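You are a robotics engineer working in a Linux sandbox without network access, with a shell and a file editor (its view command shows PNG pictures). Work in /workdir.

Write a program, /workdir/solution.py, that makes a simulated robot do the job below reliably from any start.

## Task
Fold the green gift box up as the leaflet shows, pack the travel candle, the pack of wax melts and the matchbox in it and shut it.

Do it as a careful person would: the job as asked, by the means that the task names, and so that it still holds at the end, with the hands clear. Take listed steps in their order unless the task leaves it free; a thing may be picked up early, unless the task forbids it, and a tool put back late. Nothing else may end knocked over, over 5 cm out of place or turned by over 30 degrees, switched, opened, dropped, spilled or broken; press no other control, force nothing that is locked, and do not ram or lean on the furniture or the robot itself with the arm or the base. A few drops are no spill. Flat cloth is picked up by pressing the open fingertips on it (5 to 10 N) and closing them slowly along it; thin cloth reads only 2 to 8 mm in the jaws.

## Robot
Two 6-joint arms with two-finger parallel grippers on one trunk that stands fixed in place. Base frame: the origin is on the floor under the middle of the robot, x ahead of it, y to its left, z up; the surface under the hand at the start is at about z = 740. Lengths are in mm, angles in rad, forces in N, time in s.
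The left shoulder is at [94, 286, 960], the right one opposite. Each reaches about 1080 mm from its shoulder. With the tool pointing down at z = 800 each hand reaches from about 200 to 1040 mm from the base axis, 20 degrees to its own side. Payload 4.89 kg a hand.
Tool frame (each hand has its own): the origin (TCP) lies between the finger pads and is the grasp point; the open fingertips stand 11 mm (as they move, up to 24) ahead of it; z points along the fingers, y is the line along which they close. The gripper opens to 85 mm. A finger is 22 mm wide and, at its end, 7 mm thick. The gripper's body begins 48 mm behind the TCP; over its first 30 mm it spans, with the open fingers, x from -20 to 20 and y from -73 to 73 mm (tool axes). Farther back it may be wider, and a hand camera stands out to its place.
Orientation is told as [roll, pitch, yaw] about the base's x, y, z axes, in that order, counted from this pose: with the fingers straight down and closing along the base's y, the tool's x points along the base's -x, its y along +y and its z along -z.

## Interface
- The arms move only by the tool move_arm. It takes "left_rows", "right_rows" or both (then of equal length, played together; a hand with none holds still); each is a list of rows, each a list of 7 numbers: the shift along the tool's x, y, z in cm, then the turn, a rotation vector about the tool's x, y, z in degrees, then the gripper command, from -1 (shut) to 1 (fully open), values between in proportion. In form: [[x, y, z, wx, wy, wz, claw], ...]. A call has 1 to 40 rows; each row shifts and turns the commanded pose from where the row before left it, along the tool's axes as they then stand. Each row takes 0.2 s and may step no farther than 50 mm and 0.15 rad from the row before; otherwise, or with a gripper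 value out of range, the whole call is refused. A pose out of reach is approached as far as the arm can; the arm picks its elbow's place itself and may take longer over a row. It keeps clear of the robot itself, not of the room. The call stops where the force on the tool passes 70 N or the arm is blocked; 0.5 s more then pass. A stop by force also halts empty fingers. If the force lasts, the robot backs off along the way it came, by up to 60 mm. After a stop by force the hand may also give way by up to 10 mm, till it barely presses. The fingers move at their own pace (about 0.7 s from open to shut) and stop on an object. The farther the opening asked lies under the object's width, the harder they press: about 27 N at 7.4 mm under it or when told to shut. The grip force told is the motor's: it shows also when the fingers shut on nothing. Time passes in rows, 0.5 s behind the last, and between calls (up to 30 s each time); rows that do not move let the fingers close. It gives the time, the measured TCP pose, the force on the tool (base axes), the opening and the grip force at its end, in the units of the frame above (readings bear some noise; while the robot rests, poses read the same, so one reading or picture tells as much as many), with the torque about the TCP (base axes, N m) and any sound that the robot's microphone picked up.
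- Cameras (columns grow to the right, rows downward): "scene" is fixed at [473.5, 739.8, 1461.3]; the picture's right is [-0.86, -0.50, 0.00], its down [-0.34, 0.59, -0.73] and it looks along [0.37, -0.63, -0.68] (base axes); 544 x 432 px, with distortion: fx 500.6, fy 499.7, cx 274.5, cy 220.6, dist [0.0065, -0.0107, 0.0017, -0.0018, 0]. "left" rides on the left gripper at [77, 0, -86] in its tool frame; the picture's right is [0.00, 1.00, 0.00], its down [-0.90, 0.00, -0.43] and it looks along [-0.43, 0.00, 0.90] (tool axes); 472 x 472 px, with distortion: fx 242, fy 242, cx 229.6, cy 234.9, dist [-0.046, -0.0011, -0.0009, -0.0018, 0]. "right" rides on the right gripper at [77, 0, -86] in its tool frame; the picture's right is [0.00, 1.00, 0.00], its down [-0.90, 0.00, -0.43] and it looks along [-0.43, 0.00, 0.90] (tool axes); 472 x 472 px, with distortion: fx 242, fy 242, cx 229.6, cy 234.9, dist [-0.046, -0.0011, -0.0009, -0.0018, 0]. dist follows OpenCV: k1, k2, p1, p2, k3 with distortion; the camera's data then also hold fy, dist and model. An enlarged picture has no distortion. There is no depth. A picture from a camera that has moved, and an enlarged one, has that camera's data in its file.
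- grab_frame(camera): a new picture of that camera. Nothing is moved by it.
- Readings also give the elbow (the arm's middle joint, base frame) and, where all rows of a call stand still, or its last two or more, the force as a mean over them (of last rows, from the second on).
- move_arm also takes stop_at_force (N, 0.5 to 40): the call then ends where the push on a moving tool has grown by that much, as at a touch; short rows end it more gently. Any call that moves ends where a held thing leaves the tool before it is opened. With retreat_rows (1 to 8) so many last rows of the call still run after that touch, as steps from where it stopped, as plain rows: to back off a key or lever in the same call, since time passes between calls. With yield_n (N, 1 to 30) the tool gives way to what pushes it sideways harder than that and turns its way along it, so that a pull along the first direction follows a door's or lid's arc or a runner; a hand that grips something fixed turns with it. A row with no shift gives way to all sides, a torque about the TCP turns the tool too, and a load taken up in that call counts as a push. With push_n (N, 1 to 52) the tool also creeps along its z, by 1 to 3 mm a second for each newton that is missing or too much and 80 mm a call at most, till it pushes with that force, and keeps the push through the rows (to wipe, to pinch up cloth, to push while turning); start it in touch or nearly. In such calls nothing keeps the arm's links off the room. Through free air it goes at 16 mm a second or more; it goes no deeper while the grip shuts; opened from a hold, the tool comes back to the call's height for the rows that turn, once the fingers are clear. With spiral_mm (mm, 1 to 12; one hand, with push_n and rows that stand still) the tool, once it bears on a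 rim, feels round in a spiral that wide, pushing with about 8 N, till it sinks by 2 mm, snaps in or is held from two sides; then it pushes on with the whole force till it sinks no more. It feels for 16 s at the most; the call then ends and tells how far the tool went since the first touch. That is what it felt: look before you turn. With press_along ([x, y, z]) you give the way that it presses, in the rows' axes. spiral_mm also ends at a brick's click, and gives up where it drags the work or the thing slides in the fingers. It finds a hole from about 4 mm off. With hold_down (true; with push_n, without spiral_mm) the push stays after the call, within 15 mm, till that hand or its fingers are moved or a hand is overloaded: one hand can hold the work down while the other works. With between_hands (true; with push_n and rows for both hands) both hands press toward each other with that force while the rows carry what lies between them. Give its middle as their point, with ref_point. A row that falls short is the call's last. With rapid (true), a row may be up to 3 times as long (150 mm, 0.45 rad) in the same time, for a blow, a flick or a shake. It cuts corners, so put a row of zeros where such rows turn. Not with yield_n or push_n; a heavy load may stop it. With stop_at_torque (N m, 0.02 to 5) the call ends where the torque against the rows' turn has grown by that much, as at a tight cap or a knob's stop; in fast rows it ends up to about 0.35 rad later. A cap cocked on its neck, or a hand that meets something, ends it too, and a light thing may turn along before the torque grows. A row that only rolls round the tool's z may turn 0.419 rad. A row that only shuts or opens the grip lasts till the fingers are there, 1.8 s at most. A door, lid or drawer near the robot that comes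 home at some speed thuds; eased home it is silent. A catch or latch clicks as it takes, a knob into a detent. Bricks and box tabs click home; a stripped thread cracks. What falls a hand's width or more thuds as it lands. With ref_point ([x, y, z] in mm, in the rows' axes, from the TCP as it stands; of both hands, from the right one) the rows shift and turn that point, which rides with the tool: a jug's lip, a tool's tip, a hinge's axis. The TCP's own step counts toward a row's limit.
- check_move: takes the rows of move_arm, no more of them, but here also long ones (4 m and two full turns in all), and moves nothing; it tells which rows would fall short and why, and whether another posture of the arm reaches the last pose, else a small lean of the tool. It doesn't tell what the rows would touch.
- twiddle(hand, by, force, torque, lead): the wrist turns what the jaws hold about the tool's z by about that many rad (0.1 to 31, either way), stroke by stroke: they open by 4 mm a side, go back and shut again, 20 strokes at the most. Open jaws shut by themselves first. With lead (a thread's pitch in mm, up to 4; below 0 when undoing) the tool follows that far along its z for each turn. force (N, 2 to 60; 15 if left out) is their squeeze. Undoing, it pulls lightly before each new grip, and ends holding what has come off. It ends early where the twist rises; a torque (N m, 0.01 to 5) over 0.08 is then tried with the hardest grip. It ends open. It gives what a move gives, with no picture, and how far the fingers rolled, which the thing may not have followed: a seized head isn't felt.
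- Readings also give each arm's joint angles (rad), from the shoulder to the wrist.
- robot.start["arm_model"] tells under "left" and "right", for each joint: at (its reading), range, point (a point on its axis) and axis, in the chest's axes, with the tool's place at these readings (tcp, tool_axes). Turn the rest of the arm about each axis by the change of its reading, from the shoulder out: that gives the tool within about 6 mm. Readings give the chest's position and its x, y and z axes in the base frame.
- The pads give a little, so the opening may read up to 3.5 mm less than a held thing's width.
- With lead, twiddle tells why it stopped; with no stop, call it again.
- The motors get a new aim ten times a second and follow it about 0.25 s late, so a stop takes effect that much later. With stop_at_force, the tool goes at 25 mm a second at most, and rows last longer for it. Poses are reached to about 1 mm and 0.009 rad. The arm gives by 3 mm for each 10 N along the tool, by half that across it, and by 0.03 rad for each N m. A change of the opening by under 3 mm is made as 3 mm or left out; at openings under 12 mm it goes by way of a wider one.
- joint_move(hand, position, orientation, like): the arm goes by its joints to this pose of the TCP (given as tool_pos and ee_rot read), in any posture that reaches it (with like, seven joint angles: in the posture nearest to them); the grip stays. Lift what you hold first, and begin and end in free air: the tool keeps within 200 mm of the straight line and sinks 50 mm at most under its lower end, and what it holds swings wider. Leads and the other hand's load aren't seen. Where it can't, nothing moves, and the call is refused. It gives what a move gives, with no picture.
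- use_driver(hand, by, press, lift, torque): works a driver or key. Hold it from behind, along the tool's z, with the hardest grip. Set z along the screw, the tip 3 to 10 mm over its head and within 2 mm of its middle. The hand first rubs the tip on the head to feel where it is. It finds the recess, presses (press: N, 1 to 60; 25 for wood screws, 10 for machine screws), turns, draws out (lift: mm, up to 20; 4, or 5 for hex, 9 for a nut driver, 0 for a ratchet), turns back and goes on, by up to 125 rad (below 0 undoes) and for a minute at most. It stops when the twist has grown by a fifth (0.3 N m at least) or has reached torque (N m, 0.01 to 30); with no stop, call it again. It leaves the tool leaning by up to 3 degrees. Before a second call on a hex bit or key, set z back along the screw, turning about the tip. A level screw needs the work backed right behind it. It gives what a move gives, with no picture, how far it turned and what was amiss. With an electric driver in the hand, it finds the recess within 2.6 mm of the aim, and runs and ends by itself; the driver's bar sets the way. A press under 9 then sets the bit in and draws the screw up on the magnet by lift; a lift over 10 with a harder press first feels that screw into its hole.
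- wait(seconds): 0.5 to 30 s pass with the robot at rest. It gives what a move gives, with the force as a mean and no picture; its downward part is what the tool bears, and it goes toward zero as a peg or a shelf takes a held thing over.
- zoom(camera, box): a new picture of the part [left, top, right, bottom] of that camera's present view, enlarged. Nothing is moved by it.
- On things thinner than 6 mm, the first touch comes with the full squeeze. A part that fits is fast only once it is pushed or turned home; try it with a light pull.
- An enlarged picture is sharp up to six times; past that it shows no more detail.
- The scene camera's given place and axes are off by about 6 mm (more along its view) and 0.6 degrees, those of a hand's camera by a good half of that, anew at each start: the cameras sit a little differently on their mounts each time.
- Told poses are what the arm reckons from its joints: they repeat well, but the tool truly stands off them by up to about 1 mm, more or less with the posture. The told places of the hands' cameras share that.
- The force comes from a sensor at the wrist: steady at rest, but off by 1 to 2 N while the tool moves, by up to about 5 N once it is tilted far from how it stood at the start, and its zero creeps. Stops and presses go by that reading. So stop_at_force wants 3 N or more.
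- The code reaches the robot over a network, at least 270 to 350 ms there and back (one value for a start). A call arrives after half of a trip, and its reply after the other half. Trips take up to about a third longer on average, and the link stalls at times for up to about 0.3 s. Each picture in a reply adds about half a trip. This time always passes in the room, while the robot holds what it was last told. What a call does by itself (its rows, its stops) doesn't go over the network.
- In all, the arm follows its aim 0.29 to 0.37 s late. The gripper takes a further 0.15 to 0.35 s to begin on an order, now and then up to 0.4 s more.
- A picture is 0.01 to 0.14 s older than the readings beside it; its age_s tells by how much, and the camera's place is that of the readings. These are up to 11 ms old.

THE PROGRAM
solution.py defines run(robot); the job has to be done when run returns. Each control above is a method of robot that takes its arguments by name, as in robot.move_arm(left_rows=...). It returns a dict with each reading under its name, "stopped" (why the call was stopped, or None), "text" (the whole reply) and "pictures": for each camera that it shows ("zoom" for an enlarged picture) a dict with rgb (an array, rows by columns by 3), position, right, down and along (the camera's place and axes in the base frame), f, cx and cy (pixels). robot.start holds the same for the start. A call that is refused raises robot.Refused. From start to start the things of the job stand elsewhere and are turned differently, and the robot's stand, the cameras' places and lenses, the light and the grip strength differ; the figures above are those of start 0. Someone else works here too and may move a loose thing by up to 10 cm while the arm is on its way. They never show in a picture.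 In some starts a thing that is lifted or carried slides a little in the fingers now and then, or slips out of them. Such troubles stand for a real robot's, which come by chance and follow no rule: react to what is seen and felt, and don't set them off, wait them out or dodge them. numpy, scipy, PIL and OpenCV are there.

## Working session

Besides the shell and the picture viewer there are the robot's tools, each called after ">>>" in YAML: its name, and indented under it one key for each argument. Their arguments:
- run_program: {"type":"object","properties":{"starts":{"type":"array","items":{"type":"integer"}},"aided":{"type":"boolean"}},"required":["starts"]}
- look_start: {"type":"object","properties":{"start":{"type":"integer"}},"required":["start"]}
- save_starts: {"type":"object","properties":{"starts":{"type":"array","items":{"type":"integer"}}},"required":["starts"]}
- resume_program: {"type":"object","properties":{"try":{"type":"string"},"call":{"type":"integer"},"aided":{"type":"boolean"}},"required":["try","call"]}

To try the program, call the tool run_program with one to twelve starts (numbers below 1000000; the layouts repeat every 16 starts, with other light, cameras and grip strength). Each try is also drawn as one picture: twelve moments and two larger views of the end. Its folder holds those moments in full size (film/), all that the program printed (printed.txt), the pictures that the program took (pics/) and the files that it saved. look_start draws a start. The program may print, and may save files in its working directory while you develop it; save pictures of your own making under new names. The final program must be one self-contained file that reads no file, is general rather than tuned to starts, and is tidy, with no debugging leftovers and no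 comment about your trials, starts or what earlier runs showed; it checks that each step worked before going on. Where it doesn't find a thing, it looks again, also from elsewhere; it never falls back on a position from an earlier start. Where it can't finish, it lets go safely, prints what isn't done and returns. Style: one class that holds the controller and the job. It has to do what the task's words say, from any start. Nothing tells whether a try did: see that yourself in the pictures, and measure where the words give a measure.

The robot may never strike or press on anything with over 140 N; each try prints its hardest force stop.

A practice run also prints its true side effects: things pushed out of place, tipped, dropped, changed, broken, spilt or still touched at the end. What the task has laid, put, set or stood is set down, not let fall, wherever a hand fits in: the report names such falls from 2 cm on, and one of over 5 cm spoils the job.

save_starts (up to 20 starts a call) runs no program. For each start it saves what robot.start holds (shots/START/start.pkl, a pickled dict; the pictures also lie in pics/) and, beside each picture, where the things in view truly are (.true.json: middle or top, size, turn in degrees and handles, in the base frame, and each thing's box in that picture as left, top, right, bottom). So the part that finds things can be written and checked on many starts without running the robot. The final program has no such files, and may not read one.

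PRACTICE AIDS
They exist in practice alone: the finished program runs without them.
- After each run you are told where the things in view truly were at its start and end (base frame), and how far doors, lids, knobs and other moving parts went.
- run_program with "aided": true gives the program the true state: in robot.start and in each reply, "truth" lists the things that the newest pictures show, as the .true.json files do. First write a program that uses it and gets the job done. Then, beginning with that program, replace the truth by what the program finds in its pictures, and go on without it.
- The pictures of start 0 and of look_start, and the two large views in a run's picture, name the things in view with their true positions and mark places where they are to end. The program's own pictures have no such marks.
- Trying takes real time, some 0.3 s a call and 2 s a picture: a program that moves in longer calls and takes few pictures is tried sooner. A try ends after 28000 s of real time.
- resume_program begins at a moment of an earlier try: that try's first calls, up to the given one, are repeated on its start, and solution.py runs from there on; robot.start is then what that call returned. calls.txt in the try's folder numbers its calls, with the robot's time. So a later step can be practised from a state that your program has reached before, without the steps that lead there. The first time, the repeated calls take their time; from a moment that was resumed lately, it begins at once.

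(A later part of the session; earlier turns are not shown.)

```bash
cd /workdir && cat parts/d_see.py parts/e_plan.py
```

```text
    # ------------------------------------------------------------------ seeing

    def view(self, camera, picture=None):
        """A picture, with how much redder and bluer than green, and how bright, each pixel is. The arms are
        blacked out."""
        picture = picture or self.robot.grab_frame(camera=camera)["pictures"][camera]
        light = np.log(cv2.GaussianBlur(picture["rgb"].astype(np.float32), (0, 0), 0.7) + 8)
        colour = np.dstack([light[..., 0] - light[..., 1], light[..., 2] - light[..., 1], np.exp(light.max(2))])
        view = dict(picture, camera=camera, colour=colour, told=camera_pose(picture))
        around = np.array([(cos(a) * cos(b), sin(a) * cos(b), sin(b)) for a in range(0, 360, 45) for b in (-60, 0, 60)])
        for hand in HANDS:
            for ball in self.arm(hand)[0, :24 if hand == camera else 38]:
                shell = ball[:3] + around * (ball[3] * 1.15 + 4)
                if carry(np.linalg.inv(view["told"]), shell)[:, 2].min() > 15:
                    cv2.fillConvexPoly(colour, cv2.convexHull(np.int32(self.project(view, shell))), (0, 0, 0))
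        return view

    def close_up(self, camera, target, radius):
        """An enlarged view of what lies within `radius` of the target."""
        picture = self.first_pictures[camera]
        told = camera_pose(picture) if camera == "scene" else self.pose(camera) @ self.on_hand[camera]
        middle = self.project(dict(picture, camera=camera, told=told), target)
        half, size = picture["f"] * radius / np.linalg.norm(target - told[:3, 3]), vec(*picture["rgb"].shape[1::-1])
        half = np.minimum(half, size / 2)
        middle = np.clip(middle, half, size - half)
        box = [int(edge) for edge in np.r_[middle - half, middle + half]]
        return self.view(camera, self.robot.zoom(camera=camera, box=box)["pictures"]["zoom"])

    def look(self, hand, target, radius, way, distance, camera=(0, 0, 0)):
        """A close-up of the target from about `distance` away in the direction `way`, if it can be with the camera on
        the hand's side `camera`; None if the hand gets nowhere near."""
        ways = np.array([unit(way)] + [(cos(a) * cos(up), sin(a) * cos(up), sin(up))
                                       for up in (25, 38, 51, 64, 77) for a in range(0, 360, 20 + 20 * (up > 70))])
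        poses, costs = [], []
        for towards, share in itertools.product(ways[ways @ ways[0] > 0.4], (1, 0.8, 1.3)):
            aimed = tool((0, 0, 0), -towards, X + 0.1 * Y)[:3, :3]
            for roll in range(0, 360, 30):
                axes = aimed @ turn(UP, roll)
                poses.append(rigid(target + towards * distance * share - axes @ HAND_CAMERA, axes))
                costs.append(5 * np.linalg.norm(towards - ways[0]) + 4 * abs(share - 1) - 3 * axes[:, 0] @ camera)
        joints = solve_arm(hand, poses)
        costs = np.where(joints[:, 2] > 0.4, costs + abs(joints - self.joints(hand)) @ LEVERS / 700, np.inf)
        near, beside, tries = self.loose_points(), self.arm(OTHER[hand]), 0
        for k in np.argsort(costs)[:min(400, np.isfinite(costs).sum())]:
            arm = place_arm(hand, joints[k], self.jaw[hand])[1]
            sight = as_balls(np.linspace(carry(poses[k], HAND_CAMERA), target, 8)[:-2], 20)
            hindered = OTHER[hand] in self.busy and min(room_between(arm, beside) - 25, room_between(beside, sight)) < 0
            if self.room(arm, near) > 30 and not hindered and tries < 4:
                try:
                    self.travel(hand, poses[k])
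                except RuntimeError:
                    tries += 1
                    continue
                self.make_way(OTHER[hand], sight + (0, 0, 0, 40))
                return self.close_up(hand, target, radius)
        return None

    def eye(self, view):
        return view["told"] @ self.mount[view["camera"]]

    def project(self, view, points):
        local = carry(np.linalg.inv(self.eye(view)), points)
        x, y = (local[..., k] / np.maximum(local[..., 2], 1e-3) for k in (0, 1))
        x, y = np.clip(x, -1.6, 1.6), np.clip(y, -1.6, 1.6)
        k1, k2, p1, p2, k3 = view.get("dist", np.zeros(5))
        r2 = x * x + y * y
        gain = 1 + r2 * (k1 + r2 * (k2 + r2 * k3))
        x, y = x * gain + 2 * p1 * x * y + p2 * (r2 + 2 * x * x), y * gain + p1 * (r2 + 2 * y * y) + 2 * p2 * x * y
        return np.stack([view["cx"] + view["f"] * x, view["cy"] + view.get("fy", view["f"]) * y], axis=-1)

    @staticmethod
    def sample(view, pixels):
        return cv2.remap(view["colour"], pixels.astype(np.float32), None, cv2.INTER_LINEAR)

    def colours(self, view, points):
        return self.sample(view, self.project(view, points))

    def find_table(self, views):
        """Sets the table's frame (x along the near edge, y away from the robot) and its ends."""
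        points = grid(np.arange(0, 1500, 5.0), np.arange(-1300, 1300, 5.0), TABLE_Z)
        seen = [self.colours(view, points) for view in views]
        wood = np.any([cv2.morphologyEx(np.uint8(is_wood(c)), cv2.MORPH_OPEN, disc(3)) for c in seen], axis=0)
        card = np.any([is_card(c) for c in seen], axis=0)
        count, labels, stats, _ = cv2.connectedComponentsWithStats(
            cv2.morphologyEx(np.uint8(wood | card), cv2.MORPH_CLOSE, disc(4)))
        if count < 2 or stats[1:, cv2.CC_STAT_AREA].max() < 4000:
            return False
        top = (labels == 1 + stats[1:, cv2.CC_STAT_AREA].argmax()) & (cv2.morphologyEx(np.uint8(wood), cv2.MORPH_CLOSE, disc(4)) > 0)
        floor = np.any([c[..., 2] > 30 for c in seen], axis=0) & ~card & ~top
        rim = points[top & (cv2.erode(np.uint8(top), disc(1)) == 0) & (cv2.dilate(np.uint8(floor), disc(1)) > 0)]
        best = 0
        for heading in np.arange(-160, -20, 0.5):
            inward = flat(0, 0, heading)[:3, 1]
            depth = rim @ inward
            near = np.percentile(points[top][::7] @ inward, 1)
            for offset in np.arange(near - 30, near + 30, 3):
                on_edge = abs(depth - offset) < 6
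                if on_edge.sum() > best:
                    best, edge = on_edge.sum(), rim[on_edge, :2]
        if best < 50:
            return False
        dx, dy, x, y = cv2.fitLine(np.float32(edge), cv2.DIST_HUBER, 0, 0.01, 0.01).ravel()
        self.table = flat(x, y, np.degrees(np.arctan2(dy, dx)) + 180 * (dy > 0), TABLE_Z)
        self.ends = np.percentile(carry(np.linalg.inv(self.table), points[top])[:, 0], [0.3, 99.7])
        return True

    def find_edge(self, view):
        """Sets the table's frame more exactly, by a view of its near edge from above."""
        xs, ys = np.arange(*self.ends, 4.0), np.arange(-50, 50.0)
        colour = self.colours(view, carry(self.table, grid(xs, ys)))
        wood = np.float32(is_wood(colour))
        floor = (1 - wood) * ~is_card(colour) * (colour[..., 2] > 25)
        step = cv2.blur(wood, (1, 13))[13:] * cv2.blur(floor, (1, 13))[:-13]
        seen = step.max(0) > 0.7
        if seen.sum() < 40:
            return False
        edge = np.c_[xs, ys[step.argmax(0)] + 6.5][seen]
        dx, dy, x, y = cv2.fitLine(np.float32(edge), cv2.DIST_HUBER, 0, 0.01, 0.01).ravel()
        self.table = self.table @ flat(0, y - x * dy / dx, np.degrees(np.arctan(dy / dx)))
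        return True

    def find_clutter(self, views):
        """Notes where anything but the card and the three things stands on the table. Its far strip is left alone."""
        cells = grid(np.arange(self.ends[0] + 40, self.ends[1] - 40, 5.0), np.arange(60, 550, 5.0))
        points = carry(self.table, cells)
        seen = [self.colours(view, points) for view in views]
        free = [is_wood(c) for c in seen] + [np.linalg.norm(points - pose[:3, 3], axis=2) < 65 for pose in self.things.values()]
        free.append(cKDTree(self.loose_points()).query(points)[0] < 30)
        taken = np.any([c[..., 2] > 30 for c in seen], axis=0) & ~np.any(free, axis=0)
        taken = cv2.morphologyEx(np.uint8(taken), cv2.MORPH_OPEN, disc(3)) > 0
        self.clutter = cKDTree(np.vstack([cells[taken], cells[-1]])[:, :2])

    def find_blank(self, views):
        """The rough pose of the flat blank, or None."""
        xs, ys = np.arange(0, 1500, 6.0), np.arange(-1200, 1200, 6.0)
        seen = [self.colours(view, grid(xs, ys, TABLE_Z + CARD)) for view in views]
        votes = np.float32(np.where(np.any([is_wood(c) for c in seen], axis=0), -1,
                                    np.any([is_card(c) for c in seen], axis=0)))
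        best, pose = 0.55, None
        for heading in range(0, 360, 4):
            shape = np.zeros((101, 101), np.float32)
            for name in PANELS:
                cv2.fillPoly(shape, [np.int32(np.round(carry(flat(300, 300, heading), outline_of(name))[:, :2] / 6))], 1)
            _, score, _, (column, row) = cv2.minMaxLoc(cv2.filter2D(votes, -1, shape / shape.sum(),
                                                                    borderType=cv2.BORDER_CONSTANT))
            if score > best:
                best, pose = score, flat(xs[column], ys[row], heading, TABLE_Z)
        return pose

    def silhouette(self, view, box, angles, scale=1.0):
        shape = np.zeros(np.int32(scale * vec(*view["colour"].shape[:2])), np.uint8)
        for name in PANELS:
            corners = self.project(view, carry(box @ folded(name, angles), outline_of(name)))
            cv2.fillPoly(shape, [np.int32(corners * scale * 8)], 1, shift=3)
        return shape

    def search_box(self, views, creases):
        """Shifts, turns and bends the model until it covers the green in the views best. Returns pose and angles."""
        def unpack(values):
            bent = {name: self.angles.get(name, 0.0) + change for name, change in zip(creases, values[3:])}
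            return self.box @ flat(*values[:3]), {**self.angles, **bent}

        def cover(values):
            total = sum((vote * self.silhouette(view, *unpack(values), 0.3)).sum() for view, vote in zip(views, votes))
            return total / green - 1e-4 * abs(values).sum()

        votes = [cv2.resize(np.float32(np.where(is_card(view["colour"]), 1, -1.0 * (view["colour"][..., 2] > 32))),
                            self.silhouette(view, self.box, {}, 0.3).shape[::-1], interpolation=cv2.INTER_AREA)
                 for view in views]
        green = sum(np.maximum(vote, 0).sum() for vote in votes) + 1
        values = np.zeros(3 + len(creases))
        best = cover(values)
        for step in (4, 40, 40, 16, 16, 16, 6, 6):
            for change in np.diag([1, 1, 0.4] + [1] * len(creases)) * step:
                for trial in (values + change, values - change):
                    score = cover(trial)
                    if score > best:
                        best, values = score, trial
        return unpack(values)

    def outline_matches(self, view, box, angles, reach):
        """Pairs the card's outline, as the model has it, with green edges up to `reach` pixels away. Gives the
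        matched points' indices, edge pixels and outward normals, and how many points were in plain view."""
        frames = {name: box @ folded(name, angles) for name in PANELS}
        shape = self.silhouette(view, box, angles)
        pixels, ahead = (self.project(view, np.vstack([carry(frames[name], points + step * ways)
                                                       for name, (points, ways) in EDGES.items()])) for step in (0, 1))
        normals = unit((ahead - pixels)[:, ::-1] * (1, -1) + 1e-9)
        sides = np.float32(pixels[:, None] + normals[:, None] * vec(-5, -2.5, 2.5, 5)[:, None])
        covered = cv2.remap(shape, sides, None, cv2.INTER_NEAREST) > 0
        index = np.flatnonzero((covered == (1, 1, 0, 0)).all(1) | (covered == (0, 0, 1, 1)).all(1))
        if len(index) == 0:
            return index, pixels[index], normals[index], 0
        pixels, normals = pixels[index], normals[index] * np.where(covered[index, :1], 1, -1)
        steps = np.arange(-reach - 3, reach + 3.1, 0.5)
        colour = self.sample(view, pixels[:, None] + normals[:, None] * steps[:, None])
        card, lit = is_card(colour), colour[..., 2] > 32
        green = np.clip(0.1 - colour[..., 0], 0, 0.5)
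        fall = green[:, :-12] + green[:, 3:-9] - green[:, 9:-3] - green[:, 12:]
        fall *= card[:, :-12] & ~card[:, 12:] & lit[:, 12:]
        at = (fall * (1 - 0.4 * abs(steps[6:-6]) / reach)).argmax(1)
        rows = np.arange(len(index))[:, None]
        found = fall[rows[:, 0], at] > 0.3
        slope = np.maximum(0, -np.diff(green[rows, at[:, None] + np.arange(13)])) ** 2 + 1e-9
        offset = steps[at] + slope @ (np.arange(12) / 2 + 0.25) / slope.sum(1)
        middle = len(steps) // 2
        plain = (lit | card)[:, middle - 6] & lit[:, middle + 6]
        return index[found], (pixels + normals * offset[:, None])[found], normals[found], plain.sum()

    def fit_box(self, views, box, angles, creases, cameras):
        """Fits the box's pose, the named creases and the named cameras' mounts to the card's outline in the views.
        Returns the pose, the angles and the share of the outline that agrees."""
        def unpack(values):
            for camera, error in zip(cameras, values[4 + len(creases):].reshape(-1, 6)):
                self.mount[camera] = rigid(error[:3], cv2.Rodrigues(np.radians(error[3:]))[0])
            bent = {name: angles.get(name, 0.0) + change for name, change in zip(creases, values[4:])}
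            return box @ flat(*values[:3]), {**angles, **bent}

        def misses(values):
            pose, bent = unpack(values)
            points = np.vstack([carry(pose @ folded(name, bent), EDGES[name][0]) for name in PANELS])
            return np.concatenate([dot(self.project(view, points[index]) - pixels, normals) + values[3]
                                   for view, (index, pixels, normals, _) in zip(views, matches)])

        def cost(values):
            miss = misses(values)
            return np.r_[np.sign(miss) * scale * np.sqrt(np.log1p((miss / scale) ** 2)), 2 * values / spread]

        spread = np.r_[60, 60, 20, 0.5, [12] * len(creases), np.tile([3, 3, 3, 0.35, 0.35, 0.35], len(cameras))]
        values = np.zeros(len(spread))
        for reach in (20, 10, 6, 4):
            matches, scale = [self.outline_matches(view, *unpack(values), reach) for view in views], reach / 4
            values = least_squares(cost, values, max_nfev=15).x
        agree = np.sum(abs(misses(values)) < 2.5) / max(60, sum(match[3] for match in matches))
        return *unpack(values), agree

    def locate_box(self, *vantages, creases=()):
        """Measures the box's pose and the named creases. A vantage is a hand, the direction in the box's frame that
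        it looks from, and optionally the side for its camera. Where the views don't agree with the model, the hands
        look again from farther away."""
        points = card_points(self.angles)
        middle = (points.min(0) + points.max(0)) / 2
        radius = np.linalg.norm(points - middle, axis=1).max() + 20
        for farther, swing in ((1, 0), (1.35, 35), (1.35, -35)):
            target, axes, views = carry(self.box, middle), self.box[:3, :3] @ turn(UP, swing), []
            for hand, way, *camera in vantages:
                views.append(self.look(hand, target, radius * farther, axes @ way, (200 + 0.75 * radius) * farther,
                                       *(axes @ side for side in camera)))
            views = [view for view in views if view] + [self.close_up("scene", target, radius * farther + 40)]
            if farther > 1 and self.angles.get("back", 0) < 10:
                blank = self.find_blank(views)
                self.box = self.box if blank is None else blank
            mounts, cameras = dict(self.mount), [] if self.calibrated else sorted({view["camera"] for view in views})
            box, angles, agree = self.fit_box(views, *self.search_box(views, creases), creases, cameras)
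            if agree > 0.65:
                self.box, self.angles = box, angles
                return views
            self.mount = mounts
        raise RuntimeError("the box cannot be made out")

    def spot_thing(self, name, view, near=None):
        """The pose of a thing's middle, x along its length, and how well it shows; or None."""
        height = THINGS[name]["size"][2]
        cell = 2.0 if near is None else 1.0
        if near is None:
            points = carry(self.table, grid(np.arange(*self.ends, cell), np.arange(-20, 640, cell), height))
        else:
            points = grid(*(np.arange(-170, 170, cell) + near[k, 3] for k in (0, 1)), TABLE_Z + height)
        colour = self.colours(view, points)
        for shade in (0,) if near is None else (0, 0.1, 0.2):
            mask = cv2.morphologyEx(np.uint8(is_thing(name, colour, shade)), cv2.MORPH_CLOSE, disc(5 / cell))
            mask = cv2.morphologyEx(mask, cv2.MORPH_OPEN, disc(4 / cell))
            finds = [self.match_patch(name, view, np.float32(points[rim[:, 0, 1], rim[:, 0, 0], :2]), cell)
                     for rim in cv2.findContours(mask, cv2.RETR_EXTERNAL, cv2.CHAIN_APPROX_NONE)[0]]
            if any(finds):
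                return max(filter(None, finds), key=lambda find: find[1])
        return None

    def match_patch(self, name, view, rim, cell):
        """Takes a patch of the right colour for the thing's top. Gives the pose and how well it fits, or None."""
        length, width, height = THINGS[name]["size"]
        (x, y), sides, heading = cv2.minAreaRect(rim)
        pose = flat(x, y, heading + 90 * (sides[0] < sides[1]), TABLE_Z + height / 2)
        eye = within(pose, self.eye(view))[:3, 3]
        if name == CANDLE:
            ring = self.colours(view, carry(pose, [[(27 * cos(a), 27 * sin(a), height / 2) for a in range(0, 360, 10)]]))
            if np.mean(ring[..., 1] < -0.35) < 0.5:
                return None
            expected, flank, filled = (LABEL, LABEL), np.zeros(2), np.pi / 4
        else:
            # The sides that face the camera widen the patch.
            expected, flank, filled = (length, width), height * abs(eye[:2]) / eye[2], 1.0
        excess = vec(max(sides), min(sides)) + cell - expected
        extra = np.clip(excess, 0, flank)
        miss = abs(excess - extra).max()
        if miss > 8 or cv2.contourArea(rim) < 0.75 * filled * sides[0] * sides[1]:
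            return None
        return pose @ flat(*(-np.sign(eye[:2]) * extra / 2)), 1 / np.linalg.norm(eye) / (4 + miss)

    def spot_things(self, names, views, near=None):
        """Updates the named things' poses from their best view. Returns whether all were seen."""
        seen = 0
        for name in names:
            finds = [find for find in (self.spot_thing(name, view, near) for view in views if view) if find]
            if finds:
                pose, before = max(finds, key=lambda find: find[1])[0], self.things.get(name, np.eye(4))
                turned = 0 if name == CANDLE else wrap(2 * (heading_of(pose) - heading_of(before))) / 2
                self.things[name], seen = rigid(pose[:3, 3], before[:3, :3] @ turn(UP, turned)), seen + 1
        return seen == len(names)

    def roam(self):
        """Views of the whole table from the free hands, from one place after another."""
        middle = self.ends.mean()
        for offset, depth, distance in ((260, 230, 520), (100, 330, 420), (420, 300, 420), (250, 100, 380)):
            for hand in HANDS:
                target = carry(self.table, (middle + SIDE[hand] * offset, depth, 0))
                for looker in (hand, OTHER[hand]):
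                    view = looker not in self.busy and self.look(
                        looker, target, distance, self.table[:3, :3] @ (0, -0.45, 1), distance, -0.3 * self.table[:3, 1])
                    if view:
                        yield view
                        break


    # ------------------------------------------------------------------ planning

    def ease(self, box, scenes):
        """The least margin, in reach or in room, that the scenes leave the arms with the box at this pose."""
        margin, postures = 28.0, []
        for scene in scenes:
            postures.append({hand: solve_arm(hand, box @ poses) for hand, poses in scene.items()})
            for joints in postures[-1].values():
                if np.isnan(joints).any() or np.ptp(joints[:, 5]) > 4:
                    return -np.inf
                margin = min(margin, 1.5 * (UPPER_ARM + FOREARM) * (1 - np.cos(joints[:, 2].min() / 2)))
        for scene in postures:
            arms = [place_arm(hand, joints[[*range(0, len(joints), 2), -1]], 0)[1][:, :30] for hand, joints in scene.items()]
            margin = min(margin, *(self.room(arm).min() for arm in arms))
            if len(arms) == 2:
                margin = min(margin, *(room_between(a[:, :24], b).min() for a, b in (arms, arms[::-1])))
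        return margin

    def best_place(self, variants, last, ys, headings, support):
        """The cost, the box pose (x, y, heading on the table) and the variant of a stage that suit the arms best.
        `variants` gives cost and scenes for each key; the card's points `support` must lie on the table."""
        variants = {key: (cost, [{hand: poses_of(path) for hand, path in scene.items()} for scene in scenes])
                    for key, (cost, scenes) in variants.items()}
        choices = []
        for place in itertools.product(np.arange(self.ends[0] + 240, self.ends[1] - 240, 30), ys, headings):
            x, y, heading = place
            if carry(flat(*place), [(*point, 0) for point in support])[:, 1].min() > 5:
                cost = abs(x - last[0]) / 80 + abs(y - ys[0]) / 30 + abs(heading) / 25 + (place != last)
                choices += [(cost + variants[key][0], place, key) for key in variants]
        best = np.inf, last, None
        for cost, place, key in sorted(choices):
            if cost >= best[0]:
                break
            margin = self.ease(self.table @ flat(*place), variants[key][1])
            if margin > 3 and cost + (28 - margin) / 3 < best[0]:
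                best = cost + (28 - margin) / 3, place, key
        return best

    def plan(self):
        """Chooses where the blank is gripped at the table's edge, where it is tipped, where each stage of the folding
        is done, and which hand holds it first and which shuts it."""
        ys, headings, options = (105, 90, 120, 78, 68), range(-80, 81, 5), []
        for holder in HANDS:
            work = [(0, (within(self.table, self.box)[0, 3],))]
            for variants, corner in (({0: (0, ear_stage(holder))}, (65, -10)),
                                     ({swing: (swing / 20, first_wall_stage(holder, swing)) for swing in (0, 30, 65)}, (65, -10)),
                                     ({0: (0, second_wall_stage(OTHER[holder]))}, (65, -10)),
                                     ({closer: (0, closing_stage(closer)) for closer in HANDS}, (HALF_X, -40))):
                work.append(self.best_place(variants, work[-1][1], ys, headings, both_halves([corner])))
            tip = self.best_place({0: (0, tipping_stage(holder))}, work[1][1], (0, -20, 30, -38), np.arange(-75, 76, 7.5),
                                  both_halves([(30, HALF_Y), (62, 255)]))
            edge = self.best_place({0: (0, edge_stage(holder))}, work[1][1], (HALF_Y - OVERHANG,), (0,), [(0, 0)])
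            options.append((sum(stage[0] for stage in (edge, tip, *work)), holder, edge, tip, *work[1:]))
        cost, self.holder, *stages = min(options)
        if np.isinf(cost):
            raise RuntimeError("the table has no place where both hands can fold the box")
        self.places = {name: self.table @ flat(*stage[1]) for name, stage in zip(STAGES, stages)}
        self.swing, self.closer = stages[3][2], stages[5][2]
```

```bash
cd /workdir && cat parts/f_things.py parts/z_run.py
```

```text
    def survey(self):
        """Finds the table, the blank, the things and whatever else stands about, and plans the work."""
        views = [self.view(camera, picture) for camera, picture in self.first_pictures.items()]
        self.find_table(views)
        for count, view in enumerate(self.roam()):
            views.append(view)
            if count == 0:
                continue
            views.append(self.view("scene"))
            if self.find_table(views):
                self.box = self.find_blank(views)
                if self.spot_things(THINGS, views) and self.box is not None:
                    break
        else:
            raise RuntimeError("the table, the blank or one of the things is not to be seen")
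        self.find_clutter(views)
        x = within(self.table, self.box)[0, 3]
        for shift in (0, 200, -200):
            target = carry(self.table, (x + shift, 30, 0))
            view = self.look(self.nearest_hand(target), target, 400, UP, 370, -self.table[:3, 1])
            if view and self.find_edge(view):
                self.box = self.fit_box([view, views[-1]], self.box, {}, (), ())[0]
                return self.plan()
        raise RuntimeError("the table's edge is not to be seen")

    def nearest_hand(self, point):
        return min(set(HANDS) - self.busy, key=lambda hand: np.linalg.norm(ARM_BASE * (1, -SIDE[hand], 1) - point))

    def drag_stops(self):
        """Where the blank is dragged to, one place after the other. It makes a large turn well away from the edge."""
        middle = flat(0, BALANCE_Y)
        lying = within(self.table, self.box @ middle)
        if abs(heading_of(lying)) < 25:
            return [self.places["edge"]]
        xs = np.linspace(lying[0, 3], within(self.table, self.places["edge"])[0, 3], 3)
        spots = [(x, y) for y in (175, 150, 125) for x in xs]
        spot = max(spots, key=lambda spot: min(265, self.clutter.query(spot)[0]))
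        return [*(self.table @ flat(*spot, heading) @ np.linalg.inv(middle) for heading in (heading_of(lying), 0)), self.places["edge"]]

    def needed_ground(self):
        """Points of the table that the card or an arm will pass low over while the box is folded."""
        middle, card = flat(0, BALANCE_Y), card_points({})[::2] - (0, BALANCE_Y, 0)
        stops = [self.box, *self.drag_stops(), *(self.places[stage] for stage in STAGES[1:-1])]
        points = [carry(blend(a @ middle, b @ middle, share), card)
                  for a, b in zip(stops, stops[1:]) for share in np.linspace(0, 1, 12)]
        points += [carry(blend(stops[-1], self.places["closing"], share), FACES["floor"] * 1.3) for share in (0.3, 0.7, 1)]
        points += [carry(self.places["first wall"] @ motion, FACES[self.holder + " inner"])
                   for motion in (flat(0, 0, -SIDE[self.holder] * self.swing * share) for share in (0.3, 0.7, 1))]
        for stage, scenes in zip(STAGES, (edge_stage(self.holder), tipping_stage(self.holder), ear_stage(self.holder),
                                          first_wall_stage(self.holder, self.swing), second_wall_stage(OTHER[self.holder]))):
            for hand, path in (item for scene in scenes for item in scene.items()):
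                balls = swept(hand, self.places[stage] @ poses_of(path))
                points.append(balls[balls[:, 2] - balls[:, 3] < TABLE_Z + 35, :3])
        return cKDTree(np.vstack(points)[:, :2])

    # ------------------------------------------------------------------ handling the things

    def clear_ground(self):
        """Moves the things out of the way of the folding."""
        self.spot_things(THINGS, [self.view("scene")])
        ground = self.needed_ground()
        for name in THINGS:
            if ground.query(self.things[name][:2, 3])[0] < 55:
                self.put_aside(name, ground, 1.5)

    def packers(self, box):
        paths = [poses_of(packing_path(name) + (pushing_path(name) if THINGS[name]["push"] else [])) for name in THINGS]
        return [hand for hand in HANDS if self.ease(box, [{hand: path} for path in paths]) > 3]

    def fitting_grips(self, name, pose, hands, grips):
        """Cost, hand, grip and opening of the ways to take the thing at this pose, the cheapest first."""
        near, found = self.loose_points(name), []
        for hand, (grip, width) in itertools.product(hands, grips):
            at = pose @ grip
            joints = solve_arm(hand, [at, shifted(at, 35 * UP), backed(at, 115)])
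            if not np.isnan(joints).any() and joints[:, 2].min() > 0.3 and np.ptp(joints[:, 5]) < 2:
                balls = place_arm(hand, joints, min(85, width + 20))[1]
                if self.room(balls, near).min() > 0:
                    cost = 12 * abs(at[2, 2] + 1) + (width > 60) + abs(joints[0] - self.joints(hand)) @ LEVERS / 1500
                    found.append((cost, hand, grip, width))
        return sorted(found, key=lambda way: way[0])

    def find_thing(self, name, hand):
        """Sees where a thing lies: by the hand's camera as it stands, else from higher up, else from all round."""
        before = self.things[name]
        if self.spot_things([name], [self.close_up(hand, before[:3, 3], 130)], before):
            return
        if self.spot_things([name], [self.look(hand, before[:3, 3], 230, UP, 380)], before):
            return
        if not any(self.spot_things([name], [view, self.view("scene")]) for view in self.roam()):
            raise RuntimeError(f"the {name} is not to be seen")

    def take(self, name, hand, grip, width):
        """Picks a thing up, unless it turns out to lie elsewhere. Returns whether it is held."""
        before = self.things[name]
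        self.travel(hand, backed(before @ grip, 115), min(85, width + 20))
        above = self.aim[hand]
        self.find_thing(name, hand)
        at = self.things[name] @ grip
        if gap(at, before @ grip) > 25 or np.linalg.norm(turn_between(at, above)) > 0.3 or not reachable(hand, [at, backed(at, 45)]):
            return False
        if gap(above, self.aim[hand]) > 1:
            self.travel(hand, above)
        self.go(hand, backed(at, 45), backed(at, 28))
        if self.go(hand, at, step=5, stop_at_force=7):
            self.set_jaw(hand, width - 3.5)
            if self.carries(hand) and self.now[hand + "_opening"] < width + 3:
                self.load[hand] = name
                self.busy.add(hand)
                if self.go(hand, shifted(at, 35 * UP), step=12):
                    return True
        self.let_go(hand, min(85, width + 20))
        return False

    def carries(self, hand):
        return self.now[hand + "_grasp_force"] > 3 or self.now[hand + "_opening"] > self.jaw[hand] + 2

    def let_go(self, hand, opening):
        self.load[hand] = None
        self.withdraw(hand, 25, 30, opening)

    def set_down(self, hand, pose):
        """Lowers the load till it stands, at this pose of the hand or above it. Returns whether it was still held."""
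        if self.go(hand, shifted(pose, 9 * UP), step=3.5, stop_at_force=5):
            self.go(hand, shifted(pose, -2 * UP), step=1.5, stop_at_force=3)
            if self.aim[hand][2, 3] < pose[2, 3]:
                self.go(hand, pose)
        return self.carries(hand)

    def put_aside(self, name, ground, detour):
        """Moves a thing to a near free spot off `ground`. A spot from which it cannot be packed costs `detour` more."""
        packers, height = self.packers(self.places["closing"]), THINGS[name]["size"][2]
        spots = grid(np.arange(self.ends[0] + 80, self.ends[1] - 80, 25), np.arange(70, 500, 25), height / 2).reshape(-1, 3)
        spots = carry(self.table, spots[self.clutter.query(spots[:, :2])[0] > 110])
        spots = spots[ground.query(spots[:, :2])[0] > 80]

        def choose():
            free, now = spots, self.things[name]
            for other, pose in self.things.items():
                free = free[np.linalg.norm(free - pose[:3, 3], axis=1) > 115 * (other != name)]
            ways = self.fitting_grips(name, now, set(HANDS) - self.busy, thing_grips(name, (0, 12, -15, 25, -28, -40), 90))[:10]
            moves = [(way[0] + np.linalg.norm(spot - now[:3, 3]) / 150 + abs(change) / 200, spot, change, *way[1:])
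                     for way in ways for spot in free for change in (0, 35, -35, 75, -75)]
            best = np.inf,
            for cost, spot, change, hand, *grip in sorted(moves, key=lambda move: move[0]):
                if cost >= best[0]:
                    break
                goal = rigid(spot, now[:3, :3] @ turn(UP, change))
                if reachable(hand, goal @ grip[0]) and self.fitting_grips(name, goal, [hand], [grip]):
                    cost += detour * (not self.fitting_grips(name, goal, packers, thing_grips(name, (10,), 180)))
                    best = min(best, (cost, goal, hand, *grip), key=lambda move: move[0])
            if len(best) == 1:
                raise RuntimeError(f"the {name} cannot be moved to a free spot")
            return best[1:]

        for _ in range(7):
            goal, hand, grip, width = choose()
            if self.take(name, hand, grip, width):
                arrived = self.travel(hand, shifted(goal @ grip, 35 * UP)) and self.set_down(hand, goal @ grip)
                self.note_place(name, hand, grip)
                self.let_go(hand, min(85, width + 20))
                if arrived:
                    return
                self.find_thing(name, hand)
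        raise RuntimeError(f"the {name} cannot be picked up")

    def pack_things(self):
        for name in THINGS:
            for _ in range(8):
                if self.pack(name):
                    self.packed.append(name)
                    break
            else:
                raise RuntimeError(f"the {name} does not get into the box")

    def pack(self, name):
        """Tries to put a thing into the box. Returns whether it lies in its place."""
        thing = THINGS[name]
        ways = self.fitting_grips(name, self.things[name], self.packers(self.box), thing_grips(name, (10,), 180))
        if not ways:
            if self.lies_inside(name):
                return True
            self.put_aside(name, cKDTree(carry(self.box, card_points(self.angles) * 1.6)[:, :2]), 20)
            return False
        _, hand, grip, width = ways[0]
        if not self.take(name, hand, grip, width):
            return False
        for _ in range(3):
            path = moved(self.box, packing_path(name, None if thing["push"] else self.free_place(name)))
            push = moved(self.box, pushing_path(name)) if thing["push"] else []
            held = self.travel(hand, path[0], then=path + push) and self.go(hand, path[1], step=15) and self.set_down(hand, path[-1])
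            short = (self.aim[hand] - path[-1])[2, 3]
            if not held or short < 30:
                break
            # It has met a wall, so the box does not stand where it did.
            self.go(hand, path[1])
            self.locate_box((OTHER[hand], (-0.7 * SIDE[hand], -0.3, 1)), creases=("lid",))
        else:
            raise RuntimeError(f"the {name} does not pass the box's walls")
        self.note_place(name, hand, grip)
        self.load[hand] = None
        self.set_jaw(hand, width + (7 if push else 4))
        if push and gap(self.aim[hand], path[-1]) < 12 and self.go(hand, push[0], step=3, stop_at_force=4):
            self.go(hand, *push[1:], step=6, twist=0.08)
            self.go(hand, shifted(self.aim[hand], -5 * np.sign(thing["push"][0]) * self.box[:3, 0]))
        self.withdraw(hand, 85)
        views = self.locate_box((hand, (0, -0.3, 1)), creases=("lid",))
        if not self.spot_things([name], views, self.box):
            self.find_thing(name, hand)
        return self.lies_inside(name)

    def free_place(self, name):
        """Where the thing and the fingers beside it have room among the packed things; else on the last of them."""
        (length, width, _), planned = THINGS[name]["size"], THINGS[name]["place"]
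        taken = np.vstack([carry(within(self.box, self.things[other]), top_points(other))[:, :2] for other in self.packed])
        parts = [((0, 0), (width / 2, length / 2)), ((0, -THINGS[name]["offset"]), (width / 2 + 8, 12))]

        def room(place):
            return min((abs(taken - place - offset) - reach).max(1).min() for offset, reach in parts)

        best = max(itertools.product(range(-28, 29), range(-14, 13, 2)),
                   key=lambda place: min(2.5, room(place)) - np.hypot(*np.subtract(place, planned)) / 30)
        return best if room(best) > -1 else tuple(np.clip(within(self.box, self.things[self.packed[-1]])[:2, 3], (-28, -14), (28, 12)))

    def note_place(self, name, hand, grip):
        """A thing that is let go or lost lies about under the hand."""
        pose = self.pose(hand) @ np.linalg.inv(grip)
        self.things[name] = flat(*pose[:2, 3], heading_of(pose), self.things[name][2, 3])

    def lies_inside(self, name):
        return (abs(within(self.box, self.things[name])[:2, 3]) < (HALF_X - 20, HALF_Y - 15)).all()

    # ------------------------------------------------------------------ the job

    def steps(self):
        return [("find the blank and the things", self.survey), ("take up the blank", self.take_blank),
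                ("raise the front and back walls", self.raise_walls), ("fold the ears in", self.fold_ears),
                ("raise the side walls and roll the inner walls in", self.fold_side_walls), ("lock the side walls", self.lock_walls),
                ("pack the things", self.pack_things), ("fold the lid's wings", self.fold_wings),
                ("fold the tuck flap", self.fold_tuck), ("shut the lid", self.shut_lid)]

    def stand_clear(self):
        """Sets down what is still carried, lets go of the box and lifts the hands away."""
        for hand in HANDS:
            try:
                if self.load[hand]:
                    self.go(hand, shifted(self.aim[hand], (TABLE_Z - self.aim[hand][2, 3]) * UP), step=4, stop_at_force=4)
                    self.let_go(hand, min(85, self.jaw[hand] + 12))
                elif hand in self.busy or self.aim[hand][2, 3] < TABLE_Z + 100:
                    self.withdraw(hand, 50, 15, max(self.jaw[hand], 26))
            except (RuntimeError, self.robot.Refused) as trouble:
                print(f"The {hand} hand is not clear: {trouble}.")

    def run(self):
        steps = self.steps()
        try:
            while steps:
                steps[0][1]()
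                steps.pop(0)
            print("The box is folded, packed and shut.")
        except (RuntimeError, self.robot.Refused) as trouble:
            print(f"Stopped, as {trouble}. Not done: {'; '.join(what for what, _ in steps)}.")
        self.stand_clear()


def run(robot):
    GiftBoxJob(robot).run()
```

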